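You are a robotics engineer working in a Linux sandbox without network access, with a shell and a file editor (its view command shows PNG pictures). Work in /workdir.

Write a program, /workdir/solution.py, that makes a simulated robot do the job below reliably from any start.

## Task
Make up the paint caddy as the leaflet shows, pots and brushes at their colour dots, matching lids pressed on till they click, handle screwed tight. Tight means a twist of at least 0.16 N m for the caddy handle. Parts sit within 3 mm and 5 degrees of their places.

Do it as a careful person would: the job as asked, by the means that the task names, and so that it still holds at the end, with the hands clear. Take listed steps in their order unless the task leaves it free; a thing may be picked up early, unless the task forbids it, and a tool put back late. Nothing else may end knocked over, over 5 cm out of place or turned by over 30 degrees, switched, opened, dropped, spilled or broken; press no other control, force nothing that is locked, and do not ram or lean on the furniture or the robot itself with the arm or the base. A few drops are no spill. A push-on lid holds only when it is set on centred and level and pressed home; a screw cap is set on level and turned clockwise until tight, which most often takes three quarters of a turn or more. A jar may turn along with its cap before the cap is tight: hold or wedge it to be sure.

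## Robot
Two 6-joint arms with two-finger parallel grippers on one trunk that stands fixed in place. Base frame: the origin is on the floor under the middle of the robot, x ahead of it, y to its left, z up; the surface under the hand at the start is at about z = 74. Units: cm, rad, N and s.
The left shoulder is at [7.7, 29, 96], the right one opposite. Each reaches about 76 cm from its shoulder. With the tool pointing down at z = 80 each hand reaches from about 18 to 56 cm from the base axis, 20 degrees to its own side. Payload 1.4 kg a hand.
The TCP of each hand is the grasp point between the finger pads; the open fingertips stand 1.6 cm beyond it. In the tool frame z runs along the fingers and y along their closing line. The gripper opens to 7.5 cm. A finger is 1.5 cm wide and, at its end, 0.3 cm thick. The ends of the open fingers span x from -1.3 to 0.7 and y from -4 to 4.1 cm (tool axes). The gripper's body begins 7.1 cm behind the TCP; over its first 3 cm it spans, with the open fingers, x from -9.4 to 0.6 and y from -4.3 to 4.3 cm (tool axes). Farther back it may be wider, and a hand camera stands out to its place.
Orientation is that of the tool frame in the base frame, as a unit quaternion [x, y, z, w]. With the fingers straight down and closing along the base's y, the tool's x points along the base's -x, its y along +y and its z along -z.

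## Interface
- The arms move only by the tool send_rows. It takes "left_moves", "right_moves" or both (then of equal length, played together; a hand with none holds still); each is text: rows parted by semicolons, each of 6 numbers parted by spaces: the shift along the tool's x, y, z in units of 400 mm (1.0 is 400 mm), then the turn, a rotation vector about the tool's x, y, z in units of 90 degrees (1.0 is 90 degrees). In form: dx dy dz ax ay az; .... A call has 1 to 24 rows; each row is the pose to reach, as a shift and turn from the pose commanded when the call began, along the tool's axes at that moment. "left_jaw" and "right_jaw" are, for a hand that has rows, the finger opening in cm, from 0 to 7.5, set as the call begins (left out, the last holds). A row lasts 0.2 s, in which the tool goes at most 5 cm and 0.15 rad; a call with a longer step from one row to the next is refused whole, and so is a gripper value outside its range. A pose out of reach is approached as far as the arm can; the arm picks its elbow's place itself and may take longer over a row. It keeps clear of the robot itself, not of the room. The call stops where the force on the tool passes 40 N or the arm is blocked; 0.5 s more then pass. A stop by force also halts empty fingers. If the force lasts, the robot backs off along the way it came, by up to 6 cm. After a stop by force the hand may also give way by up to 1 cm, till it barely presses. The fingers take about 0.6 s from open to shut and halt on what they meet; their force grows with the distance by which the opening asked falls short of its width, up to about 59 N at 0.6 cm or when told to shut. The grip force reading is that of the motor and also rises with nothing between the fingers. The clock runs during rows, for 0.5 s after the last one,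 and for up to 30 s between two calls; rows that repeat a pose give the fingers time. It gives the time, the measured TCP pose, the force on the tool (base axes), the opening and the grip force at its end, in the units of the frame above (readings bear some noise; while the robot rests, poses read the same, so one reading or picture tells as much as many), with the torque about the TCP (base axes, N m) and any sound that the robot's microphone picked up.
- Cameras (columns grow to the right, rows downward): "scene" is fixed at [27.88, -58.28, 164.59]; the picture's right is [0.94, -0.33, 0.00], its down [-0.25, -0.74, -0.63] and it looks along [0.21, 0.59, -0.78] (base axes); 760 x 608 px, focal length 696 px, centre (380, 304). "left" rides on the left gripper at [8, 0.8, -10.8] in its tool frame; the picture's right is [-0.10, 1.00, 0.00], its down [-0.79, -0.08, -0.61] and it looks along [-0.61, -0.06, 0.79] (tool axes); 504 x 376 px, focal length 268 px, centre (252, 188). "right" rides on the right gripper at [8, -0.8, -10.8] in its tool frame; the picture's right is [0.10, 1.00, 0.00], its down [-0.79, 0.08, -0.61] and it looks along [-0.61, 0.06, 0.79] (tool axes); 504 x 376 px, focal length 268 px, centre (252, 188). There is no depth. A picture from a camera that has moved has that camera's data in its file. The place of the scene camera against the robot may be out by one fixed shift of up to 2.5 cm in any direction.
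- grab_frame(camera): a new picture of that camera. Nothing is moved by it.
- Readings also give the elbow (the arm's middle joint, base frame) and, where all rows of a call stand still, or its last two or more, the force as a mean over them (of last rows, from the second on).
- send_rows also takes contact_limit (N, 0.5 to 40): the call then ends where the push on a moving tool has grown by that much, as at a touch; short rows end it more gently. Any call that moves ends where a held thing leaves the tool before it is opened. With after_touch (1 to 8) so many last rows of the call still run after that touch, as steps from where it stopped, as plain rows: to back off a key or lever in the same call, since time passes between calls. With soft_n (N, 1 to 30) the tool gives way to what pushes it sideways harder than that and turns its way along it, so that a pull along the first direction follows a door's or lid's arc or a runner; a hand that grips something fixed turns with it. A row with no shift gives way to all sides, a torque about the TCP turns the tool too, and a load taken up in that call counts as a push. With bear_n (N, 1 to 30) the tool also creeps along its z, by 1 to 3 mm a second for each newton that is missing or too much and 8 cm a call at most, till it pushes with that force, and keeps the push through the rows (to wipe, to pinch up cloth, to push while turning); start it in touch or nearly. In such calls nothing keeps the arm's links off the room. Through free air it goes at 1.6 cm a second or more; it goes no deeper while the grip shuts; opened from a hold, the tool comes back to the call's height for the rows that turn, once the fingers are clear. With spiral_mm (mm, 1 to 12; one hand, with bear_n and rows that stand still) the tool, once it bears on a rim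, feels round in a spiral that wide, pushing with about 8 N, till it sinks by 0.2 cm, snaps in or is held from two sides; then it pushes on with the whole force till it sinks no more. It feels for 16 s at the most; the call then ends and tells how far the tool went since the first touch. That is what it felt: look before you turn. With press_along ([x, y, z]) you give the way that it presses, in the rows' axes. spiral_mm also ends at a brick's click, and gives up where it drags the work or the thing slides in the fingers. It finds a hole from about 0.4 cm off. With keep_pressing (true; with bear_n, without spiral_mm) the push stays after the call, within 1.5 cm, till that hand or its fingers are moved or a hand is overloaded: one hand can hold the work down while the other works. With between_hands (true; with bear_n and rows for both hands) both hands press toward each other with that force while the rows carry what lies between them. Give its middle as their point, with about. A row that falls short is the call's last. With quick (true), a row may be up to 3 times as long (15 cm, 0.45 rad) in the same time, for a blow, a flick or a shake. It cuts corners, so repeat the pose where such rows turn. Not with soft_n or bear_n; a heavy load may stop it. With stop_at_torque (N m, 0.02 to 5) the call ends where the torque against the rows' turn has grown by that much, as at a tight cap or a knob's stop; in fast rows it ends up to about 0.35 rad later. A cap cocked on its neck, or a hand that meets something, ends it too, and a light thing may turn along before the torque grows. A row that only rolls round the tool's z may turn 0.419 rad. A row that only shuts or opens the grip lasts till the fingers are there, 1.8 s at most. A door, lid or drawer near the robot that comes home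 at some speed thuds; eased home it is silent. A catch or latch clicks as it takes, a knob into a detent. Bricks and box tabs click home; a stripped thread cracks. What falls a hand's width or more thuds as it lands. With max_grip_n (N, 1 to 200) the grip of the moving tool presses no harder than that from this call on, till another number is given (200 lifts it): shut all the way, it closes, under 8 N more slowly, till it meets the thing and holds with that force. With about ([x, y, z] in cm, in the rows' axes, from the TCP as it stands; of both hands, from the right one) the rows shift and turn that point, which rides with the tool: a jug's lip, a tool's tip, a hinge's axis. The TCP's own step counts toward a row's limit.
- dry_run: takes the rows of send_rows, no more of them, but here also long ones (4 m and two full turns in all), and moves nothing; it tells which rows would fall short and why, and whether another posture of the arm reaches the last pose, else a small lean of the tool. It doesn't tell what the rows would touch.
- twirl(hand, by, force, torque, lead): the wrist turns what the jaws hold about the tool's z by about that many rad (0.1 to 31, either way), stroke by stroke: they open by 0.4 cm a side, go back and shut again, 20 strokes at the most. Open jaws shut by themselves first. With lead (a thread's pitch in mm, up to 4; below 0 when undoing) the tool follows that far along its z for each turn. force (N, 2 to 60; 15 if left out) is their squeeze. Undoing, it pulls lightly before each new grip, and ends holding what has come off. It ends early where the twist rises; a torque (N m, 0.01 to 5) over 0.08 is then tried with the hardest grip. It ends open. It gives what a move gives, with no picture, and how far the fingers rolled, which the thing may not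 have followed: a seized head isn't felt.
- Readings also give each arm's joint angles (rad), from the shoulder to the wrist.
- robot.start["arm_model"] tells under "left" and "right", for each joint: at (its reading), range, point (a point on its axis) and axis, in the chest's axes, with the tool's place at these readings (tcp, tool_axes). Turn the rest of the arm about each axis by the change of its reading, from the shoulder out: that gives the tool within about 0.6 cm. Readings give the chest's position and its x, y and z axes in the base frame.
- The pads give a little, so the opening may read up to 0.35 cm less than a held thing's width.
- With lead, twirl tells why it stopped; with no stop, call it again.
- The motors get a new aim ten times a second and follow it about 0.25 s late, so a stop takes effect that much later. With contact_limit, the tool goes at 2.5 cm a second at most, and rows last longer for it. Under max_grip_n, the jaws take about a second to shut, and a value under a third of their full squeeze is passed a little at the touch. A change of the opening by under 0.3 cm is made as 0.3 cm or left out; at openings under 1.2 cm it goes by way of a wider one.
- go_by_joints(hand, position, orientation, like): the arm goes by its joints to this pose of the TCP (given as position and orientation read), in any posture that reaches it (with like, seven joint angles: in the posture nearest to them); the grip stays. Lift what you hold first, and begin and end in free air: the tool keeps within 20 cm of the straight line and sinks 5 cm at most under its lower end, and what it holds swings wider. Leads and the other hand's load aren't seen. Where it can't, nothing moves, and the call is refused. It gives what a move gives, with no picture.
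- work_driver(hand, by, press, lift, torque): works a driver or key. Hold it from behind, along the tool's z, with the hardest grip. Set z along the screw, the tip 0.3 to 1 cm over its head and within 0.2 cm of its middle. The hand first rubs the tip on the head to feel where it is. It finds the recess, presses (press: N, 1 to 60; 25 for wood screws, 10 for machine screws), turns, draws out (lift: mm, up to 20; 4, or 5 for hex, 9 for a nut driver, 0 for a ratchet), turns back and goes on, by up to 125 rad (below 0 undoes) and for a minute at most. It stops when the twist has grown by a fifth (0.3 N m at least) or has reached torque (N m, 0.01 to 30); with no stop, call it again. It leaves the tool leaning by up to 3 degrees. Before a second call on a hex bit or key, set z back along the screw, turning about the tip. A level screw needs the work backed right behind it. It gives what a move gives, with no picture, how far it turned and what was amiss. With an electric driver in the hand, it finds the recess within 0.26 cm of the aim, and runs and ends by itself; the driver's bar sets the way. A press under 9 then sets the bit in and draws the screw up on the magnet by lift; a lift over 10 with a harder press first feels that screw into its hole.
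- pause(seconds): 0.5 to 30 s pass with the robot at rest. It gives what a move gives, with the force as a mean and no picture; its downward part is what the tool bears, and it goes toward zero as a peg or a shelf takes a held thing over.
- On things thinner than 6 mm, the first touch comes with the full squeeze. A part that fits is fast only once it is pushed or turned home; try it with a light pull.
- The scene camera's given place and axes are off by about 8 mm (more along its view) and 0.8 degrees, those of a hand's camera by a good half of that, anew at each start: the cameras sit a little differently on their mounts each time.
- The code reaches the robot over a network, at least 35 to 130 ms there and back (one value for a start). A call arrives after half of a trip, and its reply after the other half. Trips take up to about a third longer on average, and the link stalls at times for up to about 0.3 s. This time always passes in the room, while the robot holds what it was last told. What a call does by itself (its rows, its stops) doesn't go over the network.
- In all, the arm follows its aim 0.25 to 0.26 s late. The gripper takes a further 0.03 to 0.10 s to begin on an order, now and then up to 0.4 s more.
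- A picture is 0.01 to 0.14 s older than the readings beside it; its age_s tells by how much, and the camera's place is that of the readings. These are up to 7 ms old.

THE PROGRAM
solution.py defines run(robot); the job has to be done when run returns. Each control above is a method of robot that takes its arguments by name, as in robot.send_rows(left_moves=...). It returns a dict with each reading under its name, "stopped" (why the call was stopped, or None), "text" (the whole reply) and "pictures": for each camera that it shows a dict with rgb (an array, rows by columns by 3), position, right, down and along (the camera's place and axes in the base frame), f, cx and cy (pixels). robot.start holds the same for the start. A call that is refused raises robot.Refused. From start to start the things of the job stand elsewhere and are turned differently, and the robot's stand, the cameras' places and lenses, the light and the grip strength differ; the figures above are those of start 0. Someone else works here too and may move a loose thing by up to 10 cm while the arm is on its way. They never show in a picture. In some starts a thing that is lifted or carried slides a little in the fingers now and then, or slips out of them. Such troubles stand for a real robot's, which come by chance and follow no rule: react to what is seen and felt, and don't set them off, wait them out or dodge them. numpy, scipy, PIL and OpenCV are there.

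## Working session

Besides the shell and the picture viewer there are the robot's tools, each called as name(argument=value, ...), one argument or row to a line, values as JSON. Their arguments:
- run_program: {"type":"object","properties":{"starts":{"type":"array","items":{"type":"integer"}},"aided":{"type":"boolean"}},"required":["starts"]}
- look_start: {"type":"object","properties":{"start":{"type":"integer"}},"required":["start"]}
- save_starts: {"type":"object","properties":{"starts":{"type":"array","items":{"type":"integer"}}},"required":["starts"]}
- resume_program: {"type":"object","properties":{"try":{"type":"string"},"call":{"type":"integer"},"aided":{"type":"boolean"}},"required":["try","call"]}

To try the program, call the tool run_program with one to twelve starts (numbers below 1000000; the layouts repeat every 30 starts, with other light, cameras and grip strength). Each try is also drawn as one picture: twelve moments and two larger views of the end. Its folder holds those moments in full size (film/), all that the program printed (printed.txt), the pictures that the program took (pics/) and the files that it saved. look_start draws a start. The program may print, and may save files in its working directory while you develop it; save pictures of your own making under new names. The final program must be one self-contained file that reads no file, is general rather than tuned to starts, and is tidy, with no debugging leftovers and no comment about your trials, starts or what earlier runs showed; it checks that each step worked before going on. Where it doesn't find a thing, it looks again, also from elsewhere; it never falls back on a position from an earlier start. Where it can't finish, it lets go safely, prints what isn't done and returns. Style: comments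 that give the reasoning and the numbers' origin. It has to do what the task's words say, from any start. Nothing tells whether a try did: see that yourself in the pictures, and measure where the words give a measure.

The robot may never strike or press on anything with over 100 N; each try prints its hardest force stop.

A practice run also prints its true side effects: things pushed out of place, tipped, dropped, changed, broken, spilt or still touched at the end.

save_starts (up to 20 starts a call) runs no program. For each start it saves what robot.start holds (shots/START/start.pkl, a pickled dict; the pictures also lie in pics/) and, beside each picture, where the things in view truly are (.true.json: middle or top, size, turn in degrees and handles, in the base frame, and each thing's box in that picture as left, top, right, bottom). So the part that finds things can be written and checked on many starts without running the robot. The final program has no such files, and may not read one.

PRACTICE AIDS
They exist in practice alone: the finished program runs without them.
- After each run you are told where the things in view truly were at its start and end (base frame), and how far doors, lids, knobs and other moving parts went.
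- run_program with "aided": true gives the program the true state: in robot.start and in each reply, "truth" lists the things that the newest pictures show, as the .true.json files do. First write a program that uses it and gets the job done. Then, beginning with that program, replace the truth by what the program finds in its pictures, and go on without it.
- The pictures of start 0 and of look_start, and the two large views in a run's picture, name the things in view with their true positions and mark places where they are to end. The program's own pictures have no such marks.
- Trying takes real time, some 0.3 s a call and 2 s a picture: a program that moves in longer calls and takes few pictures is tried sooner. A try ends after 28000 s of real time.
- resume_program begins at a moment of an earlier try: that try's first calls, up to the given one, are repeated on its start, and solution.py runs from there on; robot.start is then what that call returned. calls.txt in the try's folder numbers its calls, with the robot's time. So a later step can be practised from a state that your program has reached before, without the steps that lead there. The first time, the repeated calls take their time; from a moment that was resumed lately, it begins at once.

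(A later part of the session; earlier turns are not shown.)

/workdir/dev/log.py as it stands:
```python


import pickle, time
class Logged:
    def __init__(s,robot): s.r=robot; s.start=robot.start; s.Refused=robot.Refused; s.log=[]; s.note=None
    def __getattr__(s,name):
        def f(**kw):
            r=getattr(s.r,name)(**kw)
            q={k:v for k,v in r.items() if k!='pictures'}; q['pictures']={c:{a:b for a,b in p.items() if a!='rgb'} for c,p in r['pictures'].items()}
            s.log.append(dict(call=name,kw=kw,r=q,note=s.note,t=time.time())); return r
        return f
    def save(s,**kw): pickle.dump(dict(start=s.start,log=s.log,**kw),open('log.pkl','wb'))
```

```bash
cd /workdir/dev; wc -l src/*; cat build.sh; cat src/47_find*
```

```text
   117 src/10_kin.py
   163 src/20_vision.py
   308 src/30_arm.py
   134 src/40_caddy.py
   120 src/45_things.py
   294 src/47_find.py
   119 src/50_plan.py
   121 src/55_grasp.py
   284 src/70_bench.py
   335 src/80_skills.py
   232 src/85_job.py
  2227 total
#!/bin/sh
cd /workdir/dev; cat src/[1-8]*.py log.py "$@" > ../solution.py; python -m py_compile ../solution.py && wc -l ../solution.py


# ---------------------------------------------------------------- finding things

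# Hue (degrees) and saturation of the paints in opponent colours, once the table has been made grey.
HUES = {'red': (33, 0.6), 'orange': (53, 0.52), 'yellow': (78, 0.5), 'green': (165, 0.35), 'teal': (-147, 0.33),
        'blue': (-109, 0.52), 'purple': (-58, 0.27), 'brown': (41, 0.18)}
SURE = 0.35  # the least rating at which a thing counts as seen
WORK_BOX = np.array([[-34.0, -64], [22, 56]])  # the table before the leaflet, in the caddy's axes


def ground_colours(view, caddy):
    """Samples of the mat and of the table, scaled to the mat's brightness, and of whatever stands on them."""
    grid = np.stack(np.meshgrid(np.arange(-32, 18, 1.5), np.arange(-56, 46, 1.5), [MAT - DECK]), -1).reshape(-1, 3)
    P = caddy.p + grid @ caddy.R.T
    P = P[view.shows(view.project(P)) & (caddy.inside(P, DECK_BOX) < -1) & ((P - view.p) @ view.R[:, 2] > 2)]
    return sample(view.rgb, view.project(P)) / np.where(caddy.ground(P) == TABLE, 1.5, 1)[:, None]


class Tones:
    """A picture's colours freed from its cast and exposure: the mat, whose colour is `grey`, has brightness 1 and the table 1.5."""

    def __init__(self, view, grey):
        image = cv2.GaussianBlur(view.rgb, (0, 0), 0.8) / grey.astype(np.float32)
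        opponent = image @ OPPONENT.T.astype(np.float32)
        light = image.mean(2)
        hue = deg(np.arctan2(opponent[..., 2], opponent[..., 1]))
        self.channels = np.array([light, hue, np.hypot(opponent[..., 1], opponent[..., 2]) / (1.73 * light + 0.02)], np.float16)
        dy, dx = np.gradient(opponent, axis=(0, 1))
        self.tensor = np.dstack([np.sum(dx * dx, 2), np.sum(dx * dy, 2), np.sum(dy * dy, 2)]).astype(np.float16)
        self.maps = {}

    @staticmethod
    def point(light, hue, saturation):
        return np.stack([0.3 * light, saturation * np.cos(rad(hue)), saturation * np.sin(rad(hue))], -1)

    @classmethod
    def of(cls, colour):
        """A paint as a point in a space where like colours lie close."""
        return cls.point(0.85, *HUES[colour]) if colour in HUES else cls.point({'white': 1.7, 'black': 0.25}[colour], 0, 0)

    def at(self, uv):
        """The picture's colours as such points."""
        return self.point(*(sample(channel.astype(np.float32), uv, cv2.INTER_NEAREST) for channel in self.channels))

    def like(self, colour):
        """0 to 1 for each pixel: how well it has that colour."""
        if colour not in self.maps:
            def ramp(x, zero, one):
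                return np.clip((x - zero) / (one - zero), 0, 1)
            light, hue, saturation = self.channels.astype(np.float32)
            if colour in HUES:
                like = ramp(np.abs((hue - HUES[colour][0] + 180) % 360 - 180), 16, 9) * ramp(saturation / HUES[colour][1], 0.35, 0.65)
                if colour == 'orange':  # the caddy has nearly that hue, at a saturation of 0.25
                    like *= ramp(saturation, 0.3, 0.4)
                if colour == 'brown':
                    like *= ramp(saturation, 0.48, 0.38) * ramp(light, 0.95, 0.75)
            else:
                low, high = {'black': ((0, 0.05), (0.62, 0.5)), 'grey': ((0.2, 0.3), (1.4, 1.15)),
                             'white': ((1.1, 1.4), (9, 8)), 'shaded white': ((0.4, 0.8), (9, 8))}[colour]
                like = ramp(saturation, 0.2, 0.12) * ramp(light, *low) * ramp(light, *high)
            self.maps = dict(list(self.maps.items())[-1:] + [(colour, like)])  # only two are kept, to spare memory
        return self.maps[colour]

    def striking(self, colour):
        """What sets a thing of that colour off from its ground: the light of a white top, the dark of the beaker's mouth."""
        light = self.channels[0].astype(np.float32)
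        if colour == 'white':
            return self.like(colour) * np.clip(light - 1, 0, 0.9) * 2
        return self.like(colour) * np.clip(4.5 - 5 * light, 0, 1) if colour == 'grey' else self.like(colour)

    def rate(self, view, colour, uv, normals, sorts):
        """For outlines (any leading axes): the sum of each point's evidence, 0 to 1, and how many points are in view."""
        def pick(image, offset):
            at = np.rint(uv + offset * normals).astype(int)
            return image[np.clip(at[..., 1], 0, image.shape[0] - 1), np.clip(at[..., 0], 0, image.shape[1] - 1)]
        xx, xy, yy = np.moveaxis(pick(self.tensor, 0).astype(np.float32), -1, 0)
        across = xx * normals[:, 0] ** 2 + 2 * xy * normals[:, 0] * normals[:, 1] + yy * normals[:, 1] ** 2
        edge = np.sqrt(np.maximum(3 * across - 2 * (xx + yy), 0))  # nothing for an edge over 35 degrees askew
        like = self.like('shaded white' if colour == 'white' else colour)
        value = np.where(sorts == FADED, 0.55, edge / (edge + 0.012) * pick(like, -2.5))
        if colour not in ('white', 'grey'):  # these two are also the colours of the ground
            value = value * (1 - 0.7 * (sorts != RIM) * pick(like, 2.5))
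        shown = view.shows(uv)
        return np.sum(value * shown, -1), shown.sum(-1)


class Finder:
    """Finds things by colour and outline in pictures whose cameras' places are known."""

    def __init__(self, caddy, views):
        self.caddy = caddy
        self.grey = {arm: np.median(np.vstack([ground_colours(view, caddy) for view in views if view.arm is arm]), 0)
                     for arm in {view.arm for view in views}}

    def tones(self, view):
        if not hasattr(view, 'tones'):
            # A camera keeps its colour cast, but the brightness changes by up to a fifth with the line of sight.
            ground = ground_colours(view, self.caddy) / self.grey[view.arm]
            light = ground.mean(1)[(np.ptp(ground, axis=1) < 0.1 * ground.mean(1)) & (ground.mean(1) > 0.4)]
            view.tones = Tones(view, self.grey[view.arm] * (np.clip(np.median(light), 0.8, 1.25) if len(light) > 8 else 1))
        return view.tones

    def spots(self, view, thing, near, radius):
        """Up to four points, at about the thing's height, where the picture has a blob of its colour and size."""
        cell, height = 0.35, {'brush': MAT + 7.5, 'beaker': MAT + 6}.get(thing.kind, MAT + thing.shape.half * 0.5)
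        axis = np.arange(-radius - 8, radius + 8, cell)
        P = np.stack(np.meshgrid(near[0] + axis, near[1] + axis, [height]), -1)[:, :, 0]
        uv = view.project(P)
        shown = view.shows(uv) & ((P - view.p) @ view.R[:, 2] > 3)
        flat = sample(self.tones(view).striking(thing.colour), uv) * shown

        def mean(cm):
            return cv2.GaussianBlur(flat, (0, 0), cm / cell) / (cv2.GaussianBlur(shown.astype(np.float32), (0, 0), cm / cell) + 0.05)
        size = 1.8 if thing.kind in ('brush', 'handle') else 1.1
        blob = mean(size) - mean(2.2 * size)
        peak = (blob == ndimage.maximum_filter(blob, 9)) & (blob > 0.035) & shown & (norm(P[..., :2] - near[:2], axis=-1) < radius + 4)
        peak &= (self.caddy.inside(P, WORK_BOX) > 0) & (norm(P - view.p, axis=-1) < 55)
        return P[peak][np.argsort(-blob[peak])[:4]]

    def stances(self, thing, view, spot):
        """The ways in which the thing may rest about that spot: middle and axes."""
        shape, ray = thing.shape, spot - view.p

        def rest(R, height, anchor=0.0):
            # `anchor` is the place along its axis of what the spot shows.
            point = spot
            for _ in range(2):
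                point = view.p + ray * (self.caddy.ground(point) + height + anchor * R[2, 2] - view.p[2]) / ray[2]
            return point - anchor * R[:, 2], R
        anchor = {'beaker': 3.0, 'brush': -0.9}.get(thing.kind, 0)
        found = [rest(np.eye(3), shape.half, anchor)]
        p = found[0][0]
        if thing.kind in ('pot', 'lid', 'beaker') and -shape.radius - 2 < self.caddy.inside(p, MAT_BOX) < 1.5:
            # Half on the mat, it leans away from it by 13 to 28 degrees.
            away = min((self.caddy.mat[1] @ v for v in ring(1, 4)), key=lambda v: self.caddy.inside(p + v, MAT_BOX))
            found.append((view.p + ray * (MAT + shape.half - 0.3 - view.p[2]) / ray[2], upright(unit(UP + 0.36 * away))))
        if self.caddy.inside(p, DECK_BOX) > -2:
            found.append(rest(np.eye(3), SEAT[thing.kind] - DECK, anchor))
        if thing.kind != 'lid':
            found += [rest(R, height, -2.4 * (thing.kind == 'brush')) for height, R in thing.lying({'handle': 24, 'brush': 36}.get(thing.kind, 12))]
        return found

    def tumbled(self, views, thing, view, spot):
        """Stances in all directions, at the point on the line of sight to that spot where all pictures best show its colour."""
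        P = view.p + (spot - view.p) * ((np.arange(TABLE + 0.5, DECK + 7, 0.4) - view.p[2]) / (spot - view.p)[2])[:, None]
        evidence = np.zeros(len(P))
        for other in views:
            uv = other.project(P[:, None] + 0.7 * sphere(14))
            evidence += np.mean(sample(self.tones(other).like(thing.colour), uv) * other.shows(uv), 1)
        p = P[ndimage.gaussian_filter1d(evidence, 2).argmax()]
        return [(p + 2.4 * (thing.kind == 'brush') * axis, upright(axis)) for axis in sphere(300 if thing.shape.half > 5 else 100)]

    def righted(self, views, thing, p, R):
        """The axes R, or those the other way up if the end in view looks so. Across a closed end the brightness
        varies by under 0.15 of itself, across an open one by over 0.3 (0.15 in a pot seen from straight above)."""
        signs = []
        for view in views * bool(thing.shape.rim):
            cos = unit(view.p - p) @ R[:, 2]
            disc = np.vstack([ring(share * thing.shape.rim[0], 24) for share in np.arange(0.05, 0.9, 0.1)])
            uv = view.project(p + (disc + np.sign(cos) * thing.shape.half * UP) @ R.T)
            if 0.25 < abs(cos) < 0.92 and view.shows(uv).all():
                dark, middle, bright = np.percentile(sample(self.tones(view).channels[0].astype(np.float32), uv), (8, 50, 92))
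                # A lid is open at its foot, the others at their top.
                signs.append(np.clip((bright - dark) / (middle + 0.01) - 0.2, -0.15, 0.15) * np.sign(cos) * (-1 if thing.kind == 'lid' else 1))
        return R * [1, -1, -1] if np.mean(signs or 0) < -0.07 else R

    def shape(self, thing, p, R):
        """What shows of the thing at that pose: a brush can only stand in a hole."""
        standing = R[2, 2] > 0.95
        in_well = self.caddy.inside(p, DECK_BOX) > 0 and p[2] - thing.shape.half < DECK - 1
        return SUNK[thing.kind] if standing and (thing.kind == 'brush' or thing.kind in SUNK and in_well) else thing.shape

    def guesses(self, view, thing, spot, stances):
        """The three stances whose outlines, shifted about the spot, suit the picture best."""
        scale = view.f / ((spot - view.p) @ view.R[:, 2])
        steps = np.linspace(-1, 1, 17) * np.clip(0.45 * thing.shape.half, 1.8, 2.4) * scale
        shifts = np.stack(np.meshgrid(steps, steps), -1).reshape(-1, 1, 2)
        found = []
        for p, R in stances:
            P, normals, sorts = self.shape(thing, p, R).edges(view, p, R)
            some = slice(None, None, len(P) // 30 + 1)
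            value, count = self.tones(view).rate(view, thing.colour, view.project(P[some]) + shifts, normals[some], sorts[some])
            value = value / (count + 0.15 * len(P[some]) + 1)
            ray = view.R @ np.r_[(view.project(p) + shifts[value.argmax(), 0] - view.centre) / view.f, 1]
            found.append((value.max() + 0.05 * (R[2, 2] > 0.8), view.p + ray * (p[2] - view.p[2]) / ray[2], R))
        return [f for f in sorted(found, key=lambda f: -f[0])[:3] if f[0] > 0.3]

    def rating(self, views, thing, p, R):
        """The evidence for the thing at that pose, 0 to 1; few points in view count as little evidence."""
        total, count, white = 0, 12, []
        for view in views:
            P, normals, sorts = self.shape(thing, p, R).edges(view, p, R)
            value, shown = self.tones(view).rate(view, thing.colour, view.project(P), normals, sorts)
            total, count = total + value, count + shown
            crown = view.project(p + ring(0.7, 6) + UP * (thing.shape.half if abs(R[2, 2]) > 0.7 else thing.shape.radius))
            white += list(sample(view.tones.like('white'), crown[view.shows(crown)]))
        # A white thing's walls are as grey as the mat; only what faces up is surely bright.
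        return total / count * (np.mean(white or 0) if thing.colour == 'white' else 1)

    def seeing(self, views, p, things, most=5):
        """The nearest views that show the point p, with the given things hidden where they stand before it."""
        views = [v for v in views if (p - v.p) @ v.R[:, 2] > 4 and v.shows(v.project(p + ring(1.5, 6) @ v.R.T)).sum() >= 2]
        views = sorted(views, key=lambda v: norm(p - v.p))[:most]
        deck = Box(self.caddy.p, self.caddy.R, (*DECK_BOX[0], MAT - DECK), (*DECK_BOX[1], 0)).hulls()
        for view in views:
            self.tones(view)
        return [v.covered([hull for t in things if norm((t.p - v.p)[:2]) < norm((p - v.p)[:2]) for hull in t.hulls()]
                          + (deck if self.behind_deck(v.p, p) else [])) for v in views]

    def behind_deck(self, eye, p):
        return self.caddy.inside(p, DECK_BOX) < 0 < self.caddy.inside(eye + (p - eye) * np.linspace(0, 1, 30)[:, None], DECK_BOX).max()

    def unsteady(self, thing, p, R):
        """1 if the thing could not stay like that at the mat's edge, else 0."""
        if thing.kind in ('brush', 'handle') or R[2, 2] < 0.7 or self.caddy.inside(p, DECK_BOX) > -2:
            return 0
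        out = -self.caddy.inside(p, MAT_BOX)
        return int(0.5 < out < thing.shape.radius - 0.6 if R[2, 2] > 0.99 else not -0.3 < out < thing.shape.radius + 0.6)

    def refine(self, views, thing, p, R, others, loose=1.0, expected=False):
        """Fits the thing from that pose on: its score, middle and axes. What stands level on the ground stays so."""
        seeing = self.seeing(views, p, others)
        level = abs(R[2, 2]) > 0.999
        tilt, sink = (0.5, 0.15) if level else (10, 0.7 * loose) if thing.fallen else (5, 0.25)
        fit = align(seeing, self.shape(thing, p, R).outline, p, R, spread((loose, loose, sink), (tilt, tilt, 12)), (7, 5, 3, 2))
        # The share of edges found within a pixel tells stances apart more sharply than the rating does.
        share = fit.matched / (fit.visible + 3)
        score = self.rating(seeing, thing, fit.p, fit.R) * (0.65 + 0.5 * share)
        if expected:  # gloss may hide its colour, but bare ground never offers more than about half of its edges
            score = max(score, 1.5 * (share - 0.45))
        return score + 0.04 * level - 0.12 * self.unsteady(thing, fit.p, fit.R), fit.p, fit.R

    def follow(self, view, thing, others):
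        """The best fit near where the thing is expected, which the arm's model may miss by a centimetre in the picture."""
        best = (-np.inf,)
        for shift in np.vstack([0 * UP, ring(0.6, 4) @ view.R.T, ring(1.2, 6) @ view.R.T]):
            best = max(best, self.refine([view], thing, thing.p + shift, thing.R, others, 0.5, True), key=lambda fit: fit[0])
            if best[0] > 0.7:
                break
        return best

    def candidates(self, views, thing, near, radius, others):
        """The best pose that the thing may have at each of up to four spots within `radius` of `near`."""
        for view in views:
            self.tones(view)
        guesses, free = [], [view.covered([hull for t in others for hull in t.hulls()]) for view in views]
        for view in free:
            for spot in self.spots(view, thing, near, radius):
                guesses += self.guesses(view, thing, spot, self.stances(thing, view, spot))
                if thing.fallen and len(views) > 1:
                    guesses += self.guesses(view, thing, spot, self.tumbled(free, thing, view, spot))
        groups = []
        for _, p, R in sorted(guesses, key=lambda guess: -guess[0]):
            group = next((group for group in groups if norm(p - group[0][0]) < 3.5), None)
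            if group is None:
                groups.append([(p, R)])
            elif len(group) < (9 if thing.fallen else 5) and not any(norm(p - q) < 0.6 and R[:, 2] @ axes[:, 2] > 0.97 for q, axes in group):
                group.append((p, R))
        found = []
        for group in groups[:4]:
            best = max((self.refine(views, thing, p, R, others) for p, R in group), key=lambda fit: fit[0])
            _, p, R = best
            rivals = [(p, upright(R[:, 2] * [-1, -1, -1 if thing.fallen else 1]))] if R[2, 2] < 0.7 else []  # which end is its top?
            if thing.kind in ('pot', 'lid') and R[2, 2] < 0.99:
                rivals += [(np.r_[q[:2], self.caddy.ground(q) + thing.shape.half], np.eye(3)) for q in (p, p + R[:, 2] * thing.shape.half)]
            score, p, R = max([best] + [self.refine(views, thing, *rival, others) for rival in rivals], key=lambda fit: fit[0])
            found.append((score, p, self.righted(self.seeing(views, p, others), thing, p, R) if thing.fallen else R))
        return [fit for fit in found if fit[0] > SURE and norm((fit[1] - near)[:2]) < radius and self.caddy.inside(fit[1], WORK_BOX) > 0
                and all(t.distance(fit[1]) > 0.15 for t in others)]

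    def assign(self, views, wanted, near, radius, known, sure=SURE):
        """Gives the wanted things their poses and returns those that were not found."""
        known = list(known)
        # Paints first: they are the surest, and then hide what lies behind them.
        for colour in ('red', 'yellow', 'green', 'blue', 'orange', 'purple', 'teal', 'black', 'white', 'grey', 'brown'):
            group = [thing for thing in wanted if thing.colour == colour]
            options = [self.candidates(views, thing, near, radius, known) + [(sure, None, None)] for thing in group]
            # A pot and its lid look alike from above, so they are given their spots together.
            choices = [choice for choice in itertools.product(*options)
                       if all(a[1] is None or b[1] is None or norm((a[1] - b[1])[:2]) > 3 for a, b in itertools.combinations(choice, 2))]
            for thing, (rating, p, R) in zip(group, max(choices, key=lambda choice: sum(fit[0] for fit in choice))):
                if p is not None:
                    thing.p, thing.R, thing.views = p, R, self.seeing(views, p, known)
                    thing.lost, thing.missed = False, 0
                    if DEBUG or setattr(thing, 'rating', rating): print('  found', thing.name, '%.2f' % rating, self.caddy.local(p), R[:, 2])
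                    known.append(thing)
        return [thing for thing in wanted if thing not in known]


PAINTS = ('red', 'yellow', 'white', 'black', 'green', 'blue')
BRUSHES = ('orange', 'purple', 'teal')
KIT = ([('pot', c) for c in PAINTS] + [('lid', c) for c in PAINTS] + [('brush', c) for c in BRUSHES]
       + [('beaker', 'grey'), ('handle', 'brown')])
```

```bash
cd /workdir/dev; cat src/85_job*; cat expH.py; cat expJ.py; cat aid.py; cat log.py
```

```text
# ---------------------------------------------------------------- the job

STEPS = ('pot', 'lid', 'beaker', 'brush', 'handle')  # the leaflet's order


class Job(Hands):
    """The leaflet's steps in their order, each one checked, and tried again where it did not work."""

    def way(self, thing, failures=0, without=(), away=()):
        def planned(*grips):
            return plan(list(self.arms.values()), thing, grips, self.goal(thing), self.fixtures() + self.standing([thing, *without]),
                        lambda: self.rests(thing, away), failures, bool(away))
        grip, spare = GRIPS[thing.kind], SPARE_GRIPS.get(thing.kind)
        return planned(grip) or spare and planned(grip, *spare)

    def next_hop(self, thing, failures):
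        """The thing to take next and how: this one or, if others are in its way, the first of the fewest that must go."""
        hop = self.way(thing, failures)
        if hop:
            return thing, hop
        near = sorted((t for t in self.standing([thing]) if not t.placed and norm(t.p - thing.p) < 25), key=lambda t: norm(t.p - thing.p))
        for count in (1, 2, 3):
            ways = [(blockers, self.way(thing, failures, blockers)) for blockers in itertools.combinations(near[:4], count)]
            for blockers, _ in sorted((way for way in ways if way[1]), key=lambda way: way[1].cost):
                for blocker in blockers:
                    hop = self.way(blocker, failures, away=[thing])
                    if hop:
                        return blocker, hop
        thing.lost = True  # it may lie otherwise than it seems
        raise Trouble('there is no way to take the %s' % thing.name)

    def measure_seat(self, views, thing):
        """How far from its place the pictures show it: infinite if they don't show it there, None if they show too little."""
        seat, others = self.caddy.at(thing.home, SEAT[thing.kind]), [t for t in self.known([thing]) if t.home != thing.home]
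        views = [self.caddy.steadied(view) for view in self.finder.seeing(views, seat, others)]
        fit = max((align(views, self.finder.shape(thing, seat, np.eye(3)).outline, seat + rise * UP, np.eye(3),
                         spread((0.15, 0.15, 0.4), 2), (6, 4, 3, 2)) for rise in (0, 0.5)), key=lambda fit: fit.matched - 10 * norm(fit.p - seat))
        rating = self.finder.rating(views, thing, fit.p, fit.R)
        if DEBUG: print('  in place?', thing.name, fit.matched, fit.visible, '%.2f' % rating, fit.p - seat, fit.R[:, 2]); tell(self, thing)
        if fit.visible < 25:
            return None
        return fit.p - seat if rating > 0.25 and fit.matched > 0.55 * fit.visible else np.full(3, np.inf)

    @staticmethod
    def seated(thing, miss):
        """The seats leave under 0.2 cm of play, and what sticks on the way in stands 0.5 cm high or more. A brush
        drops freely, may lean by 2 degrees in its hole, and shows too few edges across its length to tell its height."""
        aside, height = (0.7, 1.0) if thing.kind == 'brush' else (0.45, 0.35)
        return norm(miss[:2]) < aside and abs(miss[2]) < height

    def in_place(self, thing, arm, glance=()):
        """Whether it is seen in its place: in the picture `glance`, or else from two more sides."""
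        def near(miss):
            return miss is not None and self.seated(thing, miss)
        if glance and near(self.measure_seat(glance, thing)):
            return True
        self.park(arm.other)
        seat, views = self.caddy.at(thing.home, SEAT[thing.kind]), []
        for swing in (-30, 30):
            views += self.peek(arm, seat + UP, 26, 50, swing, 7.5, hiding=[t for t in self.known() if t.home != thing.home], unlike=views)
        miss = self.measure_seat(views, thing)
        if miss is not None and np.isfinite(miss).all():
            thing.p, thing.R, thing.lost = seat + miss, np.eye(3), False
        return miss is None and bool(glance) or near(miss)

    def put_in(self, arm):
        thing = arm.load
        {'pot': self.sink, 'beaker': self.sink, 'lid': self.cap, 'brush': self.plant, 'handle': self.screw}[thing.kind](arm)
        self.let_go(arm)
        self.seat(thing)
        glance = self.look(arm.other if thing.kind in ('brush', 'handle') else arm)
        thing.placed, thing.lost = False, True
        if not self.in_place(thing, arm, [glance]):
            raise Trouble('the %s is not seen in its place' % thing.name)
        self.seat(thing)

    def recover(self):
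        """After trouble: frees the hands from whatever they touch, and notes what has slid in the fingers or left them."""
        for arm in self.arms.values():
            arm.read(self.robot.pause(seconds=1))
            if arm.load and not self.holds(arm):
                thing = arm.load
                thing.p, thing.R = arm.load_pose()
                arm.load, thing.held, thing.lost = None, None, True
            try:
                if arm.load and (arm.load.threaded or arm.load.fast):
                    arm.load.lost = True
                    self.let_go(arm)
                if clearance(arm, arm.q, hand_balls(arm, arm.gap), self.obstacles(arm)) < 1.5:
                    arm.relax()
                    arm.back_off(UP, 3)
                if arm.load:
                    self.feel(arm, self.look(arm))
            except Trouble as why:
                print(why)
        if self.doubts:
            try:
                self.follow_caddy()
            except Trouble as why:
                print(why)

    def regain(self, thing):
        """Finds a lost thing. One that was lost over its place may have dropped into it."""
        seat, done = self.caddy.at(thing.home, SEAT[thing.kind]), thing.fast or thing.kind not in ('lid', 'handle')
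        if thing.p is not None and norm((thing.p - seat)[:2]) < 3:
            if self.in_place(thing, min(self.arms.values(), key=lambda arm: norm(arm.kin.base - seat))) and done:
                return self.seat(thing)
        if thing.lost:
            self.search(thing)
        on_seat = self.seated(thing, (thing.p - seat) / 1.5) and thing.R[2, 2] > 0.99
        thing.threaded &= on_seat
        if done and on_seat:
            self.seat(thing)

    def take(self, thing, failures):
        """Picks up the thing, or one that is in its way; False if a close look has called for a new plan."""
        taken, hop = self.next_hop(thing, int(failures))
        self.park(hop.arm.other)
        hop.arm.rest = hop.rest
        return self.pick(taken, hop)

    def deliver(self, thing):
        """Works at one thing till it is in its place."""
        failures = tries = self.doubts = 0
        for _ in range(50):
            if thing.placed or failures > 13 or thing.missed > 1:
                break
            arm = next((arm for arm in self.arms.values() if arm.load), None)
            lost = [thing] if thing.lost else self.strays()
            try:
                if arm and arm.load is thing and (thing.threaded or arm.rest is None and tries < 4
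                                                  and self.suits(arm, *self.goal(thing), TILTS.get(thing.kind, 0))):
                    tries += 1
                    self.put_in(arm)
                elif arm:
                    failures += arm.rest is None
                    self.set_aside(arm)
                elif lost:
                    self.regain(lost[0])
                else:
                    tries = 0
                    failures += 0.4 * (not self.take(thing, failures))
            except Trouble as why:
                print(why)
                failures += 1
                self.recover()

    def suits(self, arm, p, R, tilt=0):
        try:
            self.facing(arm, p, R, tilt)
        except Trouble:
            return False
        return True

    def set_aside(self, arm):
        """Sets the load down at its planned rest or, failing that, at the nearest that suits the way it lies in the fingers."""
        thing = arm.load
        self.park(arm.other)
        for pose in [arm.rest] * bool(arm.rest) + sorted(self.rests(thing), key=lambda pose: norm(pose[0] - thing.p)):
            if self.suits(arm, *pose):
                return self.set_down(arm, *pose)
        raise Trouble('there is no place to set the %s down' % thing.name)

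    def attempt(self, step, *arguments):
        """Whether the step has worked in three tries at most."""
        for _ in range(3):
            try:
                step(*arguments)
                return True
            except Trouble as why:
                print(why)
                self.recover()
        return False

    def inspect(self):
        """A last look from both sides; what is not seen in its place has to be found and done again."""
        views = []
        for arm in self.arms.values():
            self.park(arm.other)
            for swing in (-25, 25):
                views += self.peek(arm, self.caddy.at(DECK_BOX.mean(0), DECK + 3), 36, 45, swing, 7.5)
        for thing in self.things.values():
            if thing.placed and not (thing.kind == 'pot' and self.things['lid', thing.colour].placed):  # a lid hides its pot
                miss = self.measure_seat(views, thing)
                if miss is not None and not self.seated(thing, miss):
                    thing.placed, thing.lost = False, True

    def work(self):
        if not self.attempt(self.survey):
            return
        # The far row first, and of the brushes the one in the middle of the caddy: so nothing has to be reached over.
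        order = sorted(self.things.values(), key=lambda t: (STEPS.index(t.kind), -t.home[0], t.home[1] * (1 if t.kind == 'pot' else -1)))
        for _ in range(2):
            for thing in order:
                if not thing.placed and (thing.kind != 'lid' or self.things['pot', thing.colour].placed):
                    self.deliver(thing)
                    if DEBUG: print('==', thing.name, thing.placed, 'clock %.0f' % max(a.reply['clock'] for a in self.arms.values()))
            self.attempt(self.empty_hands)
            self.attempt(self.inspect)
            if all(thing.placed for thing in order):
                return

    def empty_hands(self):
        for arm in self.arms.values():
            if arm.load:
                self.set_aside(arm)

    def lower(self, arm):
        """The last resort for a load that fits no rest: straight down till it bears on something, and open."""
        p, R = arm.pose()
        foot = np.vstack(arm.load.hulls())
        for drop in np.arange(1, np.min(foot[:, 2] - self.caddy.ground(foot)) + 1):
            arm.press(arm.line(p - drop * UP, R, 0.5), arm.load.held[0], -1.5 * UP)
            if arm.pose()[0][2] > p[2] - drop + 0.8:
                break
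        self.let_go(arm)

    def finish(self):
        """Leaves the hands empty and clear, and tells what is not done."""
        for arm in self.arms.values():
            self.attempt(lambda: self.loads() and arm.load and self.lower(arm))
            self.attempt(self.park, arm)
        undone = [thing.name for thing in self.things.values() if not thing.placed]
        print('Not in place: ' + ', '.join(undone) if undone else 'The caddy is made up.')


def run(robot):
    job = Job(robot)
    job.work()
    job.finish()
DEBUG=1
def main(b):
    b.work(); b.finish()
DEBUG=1
RNG=np.random.default_rng(START); DROPS=[0]; SEEN=set()
_travel=Bench.travel
def travel_(self,arm,goal,jaw=None):
    th=arm.load
    if th and th.name not in SEEN and DROPS[0]<4:
        SEEN.add(th.name)
        if RNG.random()<{'pot':.2,'lid':.2,'brush':.3}.get(th.kind,.45):
            DROPS[0]+=1; path=route(arm,goal,self.obstacles(arm),arm.gap); k=int(RNG.random()**1.3*len(path))
            if k: arm.move(path[:k])
            print('INJECT drop',th.name,self.caddy.local(arm.load_pose()[0]))
            arm.grip(arm.gap+1.2); arm.send([arm.command]*3); arm.grip(0)
            return arm.move(path[k:])
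    return _travel(self,arm,goal,jaw)
Bench.travel=travel_
def main(b):
    b.work(); b.finish()

ORG=np.array([54.7,29.4,DECK])
def tname(n): return tuple(n.replace('paint pot','pot').replace('pot lid','lid').replace('paintbrush','brush').replace('rinse','grey').replace('caddy','brown').split()[::-1])
def tell(b,th):
    robot=b.robot; tr=[t for t in robot.log[-1]['r'].get('truth') or [] if tname(t['name'])==(th.kind,th.colour)]
    if not tr: return
    off=[t for t in robot.start['truth'] if t['name']=='orange paintbrush'][0]['centre'][1]; t=tr[0]
    print('    TRUE',np.array(t['centre'])-ORG-[0,off,0]-np.r_[th.home,0],'tilt',t['tilt'],'yaw',t['yaw'],t['foot_top_z'])
def keep(b,robot):
    robot.save(caddy=b.caddy.mat,arms={s:dict(errors=a.errors,sightings=a.sightings,mount=a.mount,ff=tuple(a.finger_fit or ()),trail=a.trail) for s,a in b.arms.items()},views=getattr(b,'kept',[]))
_look=Bench.look
def look_(self,arm,rough=False):
    v=_look(self,arm,rough); K=self.__dict__.setdefault('kept',[])
    K.append((arm.side,dict(rgb=cv2.imencode('.png',v.rgb.astype(np.uint8))[1],hidden=cv2.imencode('.png',v.hidden)[1],p=v.p,R=v.R,f=v.f,centre=v.centre,gap=v.gap,tool=v.tool,state=v.state,call=len(self.robot.log),cad=v.caddy and (v.caddy.p,v.caddy.R),
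        load=arm.load and (arm.load.kind,arm.load.colour,arm.load.held),things={k:(t.p,t.R,t.lost,t.placed) for k,t in self.things.items()})))
    if self.surveyed: print('  [v%d c%d]'%(len(K)-1,len(self.robot.log)),end='')
    return v
Bench.look=look_
import os,contextlib,traceback
START=int(os.getcwd().split('start')[-1]) if 'start' in os.getcwd() else 0
def run(robot):
    np.set_printoptions(precision=2,suppress=True,linewidth=200)
    with open('out.txt','w',buffering=1) as f, contextlib.redirect_stdout(f), contextlib.redirect_stderr(f):
        robot=Logged(robot); b=Job(robot)
        try: main(b)
        except Exception: traceback.print_exc()
        finally: keep(b,robot)


import pickle, time
class Logged:
    def __init__(s,robot): s.r=robot; s.start=robot.start; s.Refused=robot.Refused; s.log=[]; s.note=None
    def __getattr__(s,name):
        def f(**kw):
            r=getattr(s.r,name)(**kw)
            q={k:v for k,v in r.items() if k!='pictures'}; q['pictures']={c:{a:b for a,b in p.items() if a!='rgb'} for c,p in r['pictures'].items()}
            s.log.append(dict(call=name,kw=kw,r=q,note=s.note,t=time.time())); return r
        return f
    def save(s,**kw): pickle.dump(dict(start=s.start,log=s.log,**kw),open('log.pkl','wb'))
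```

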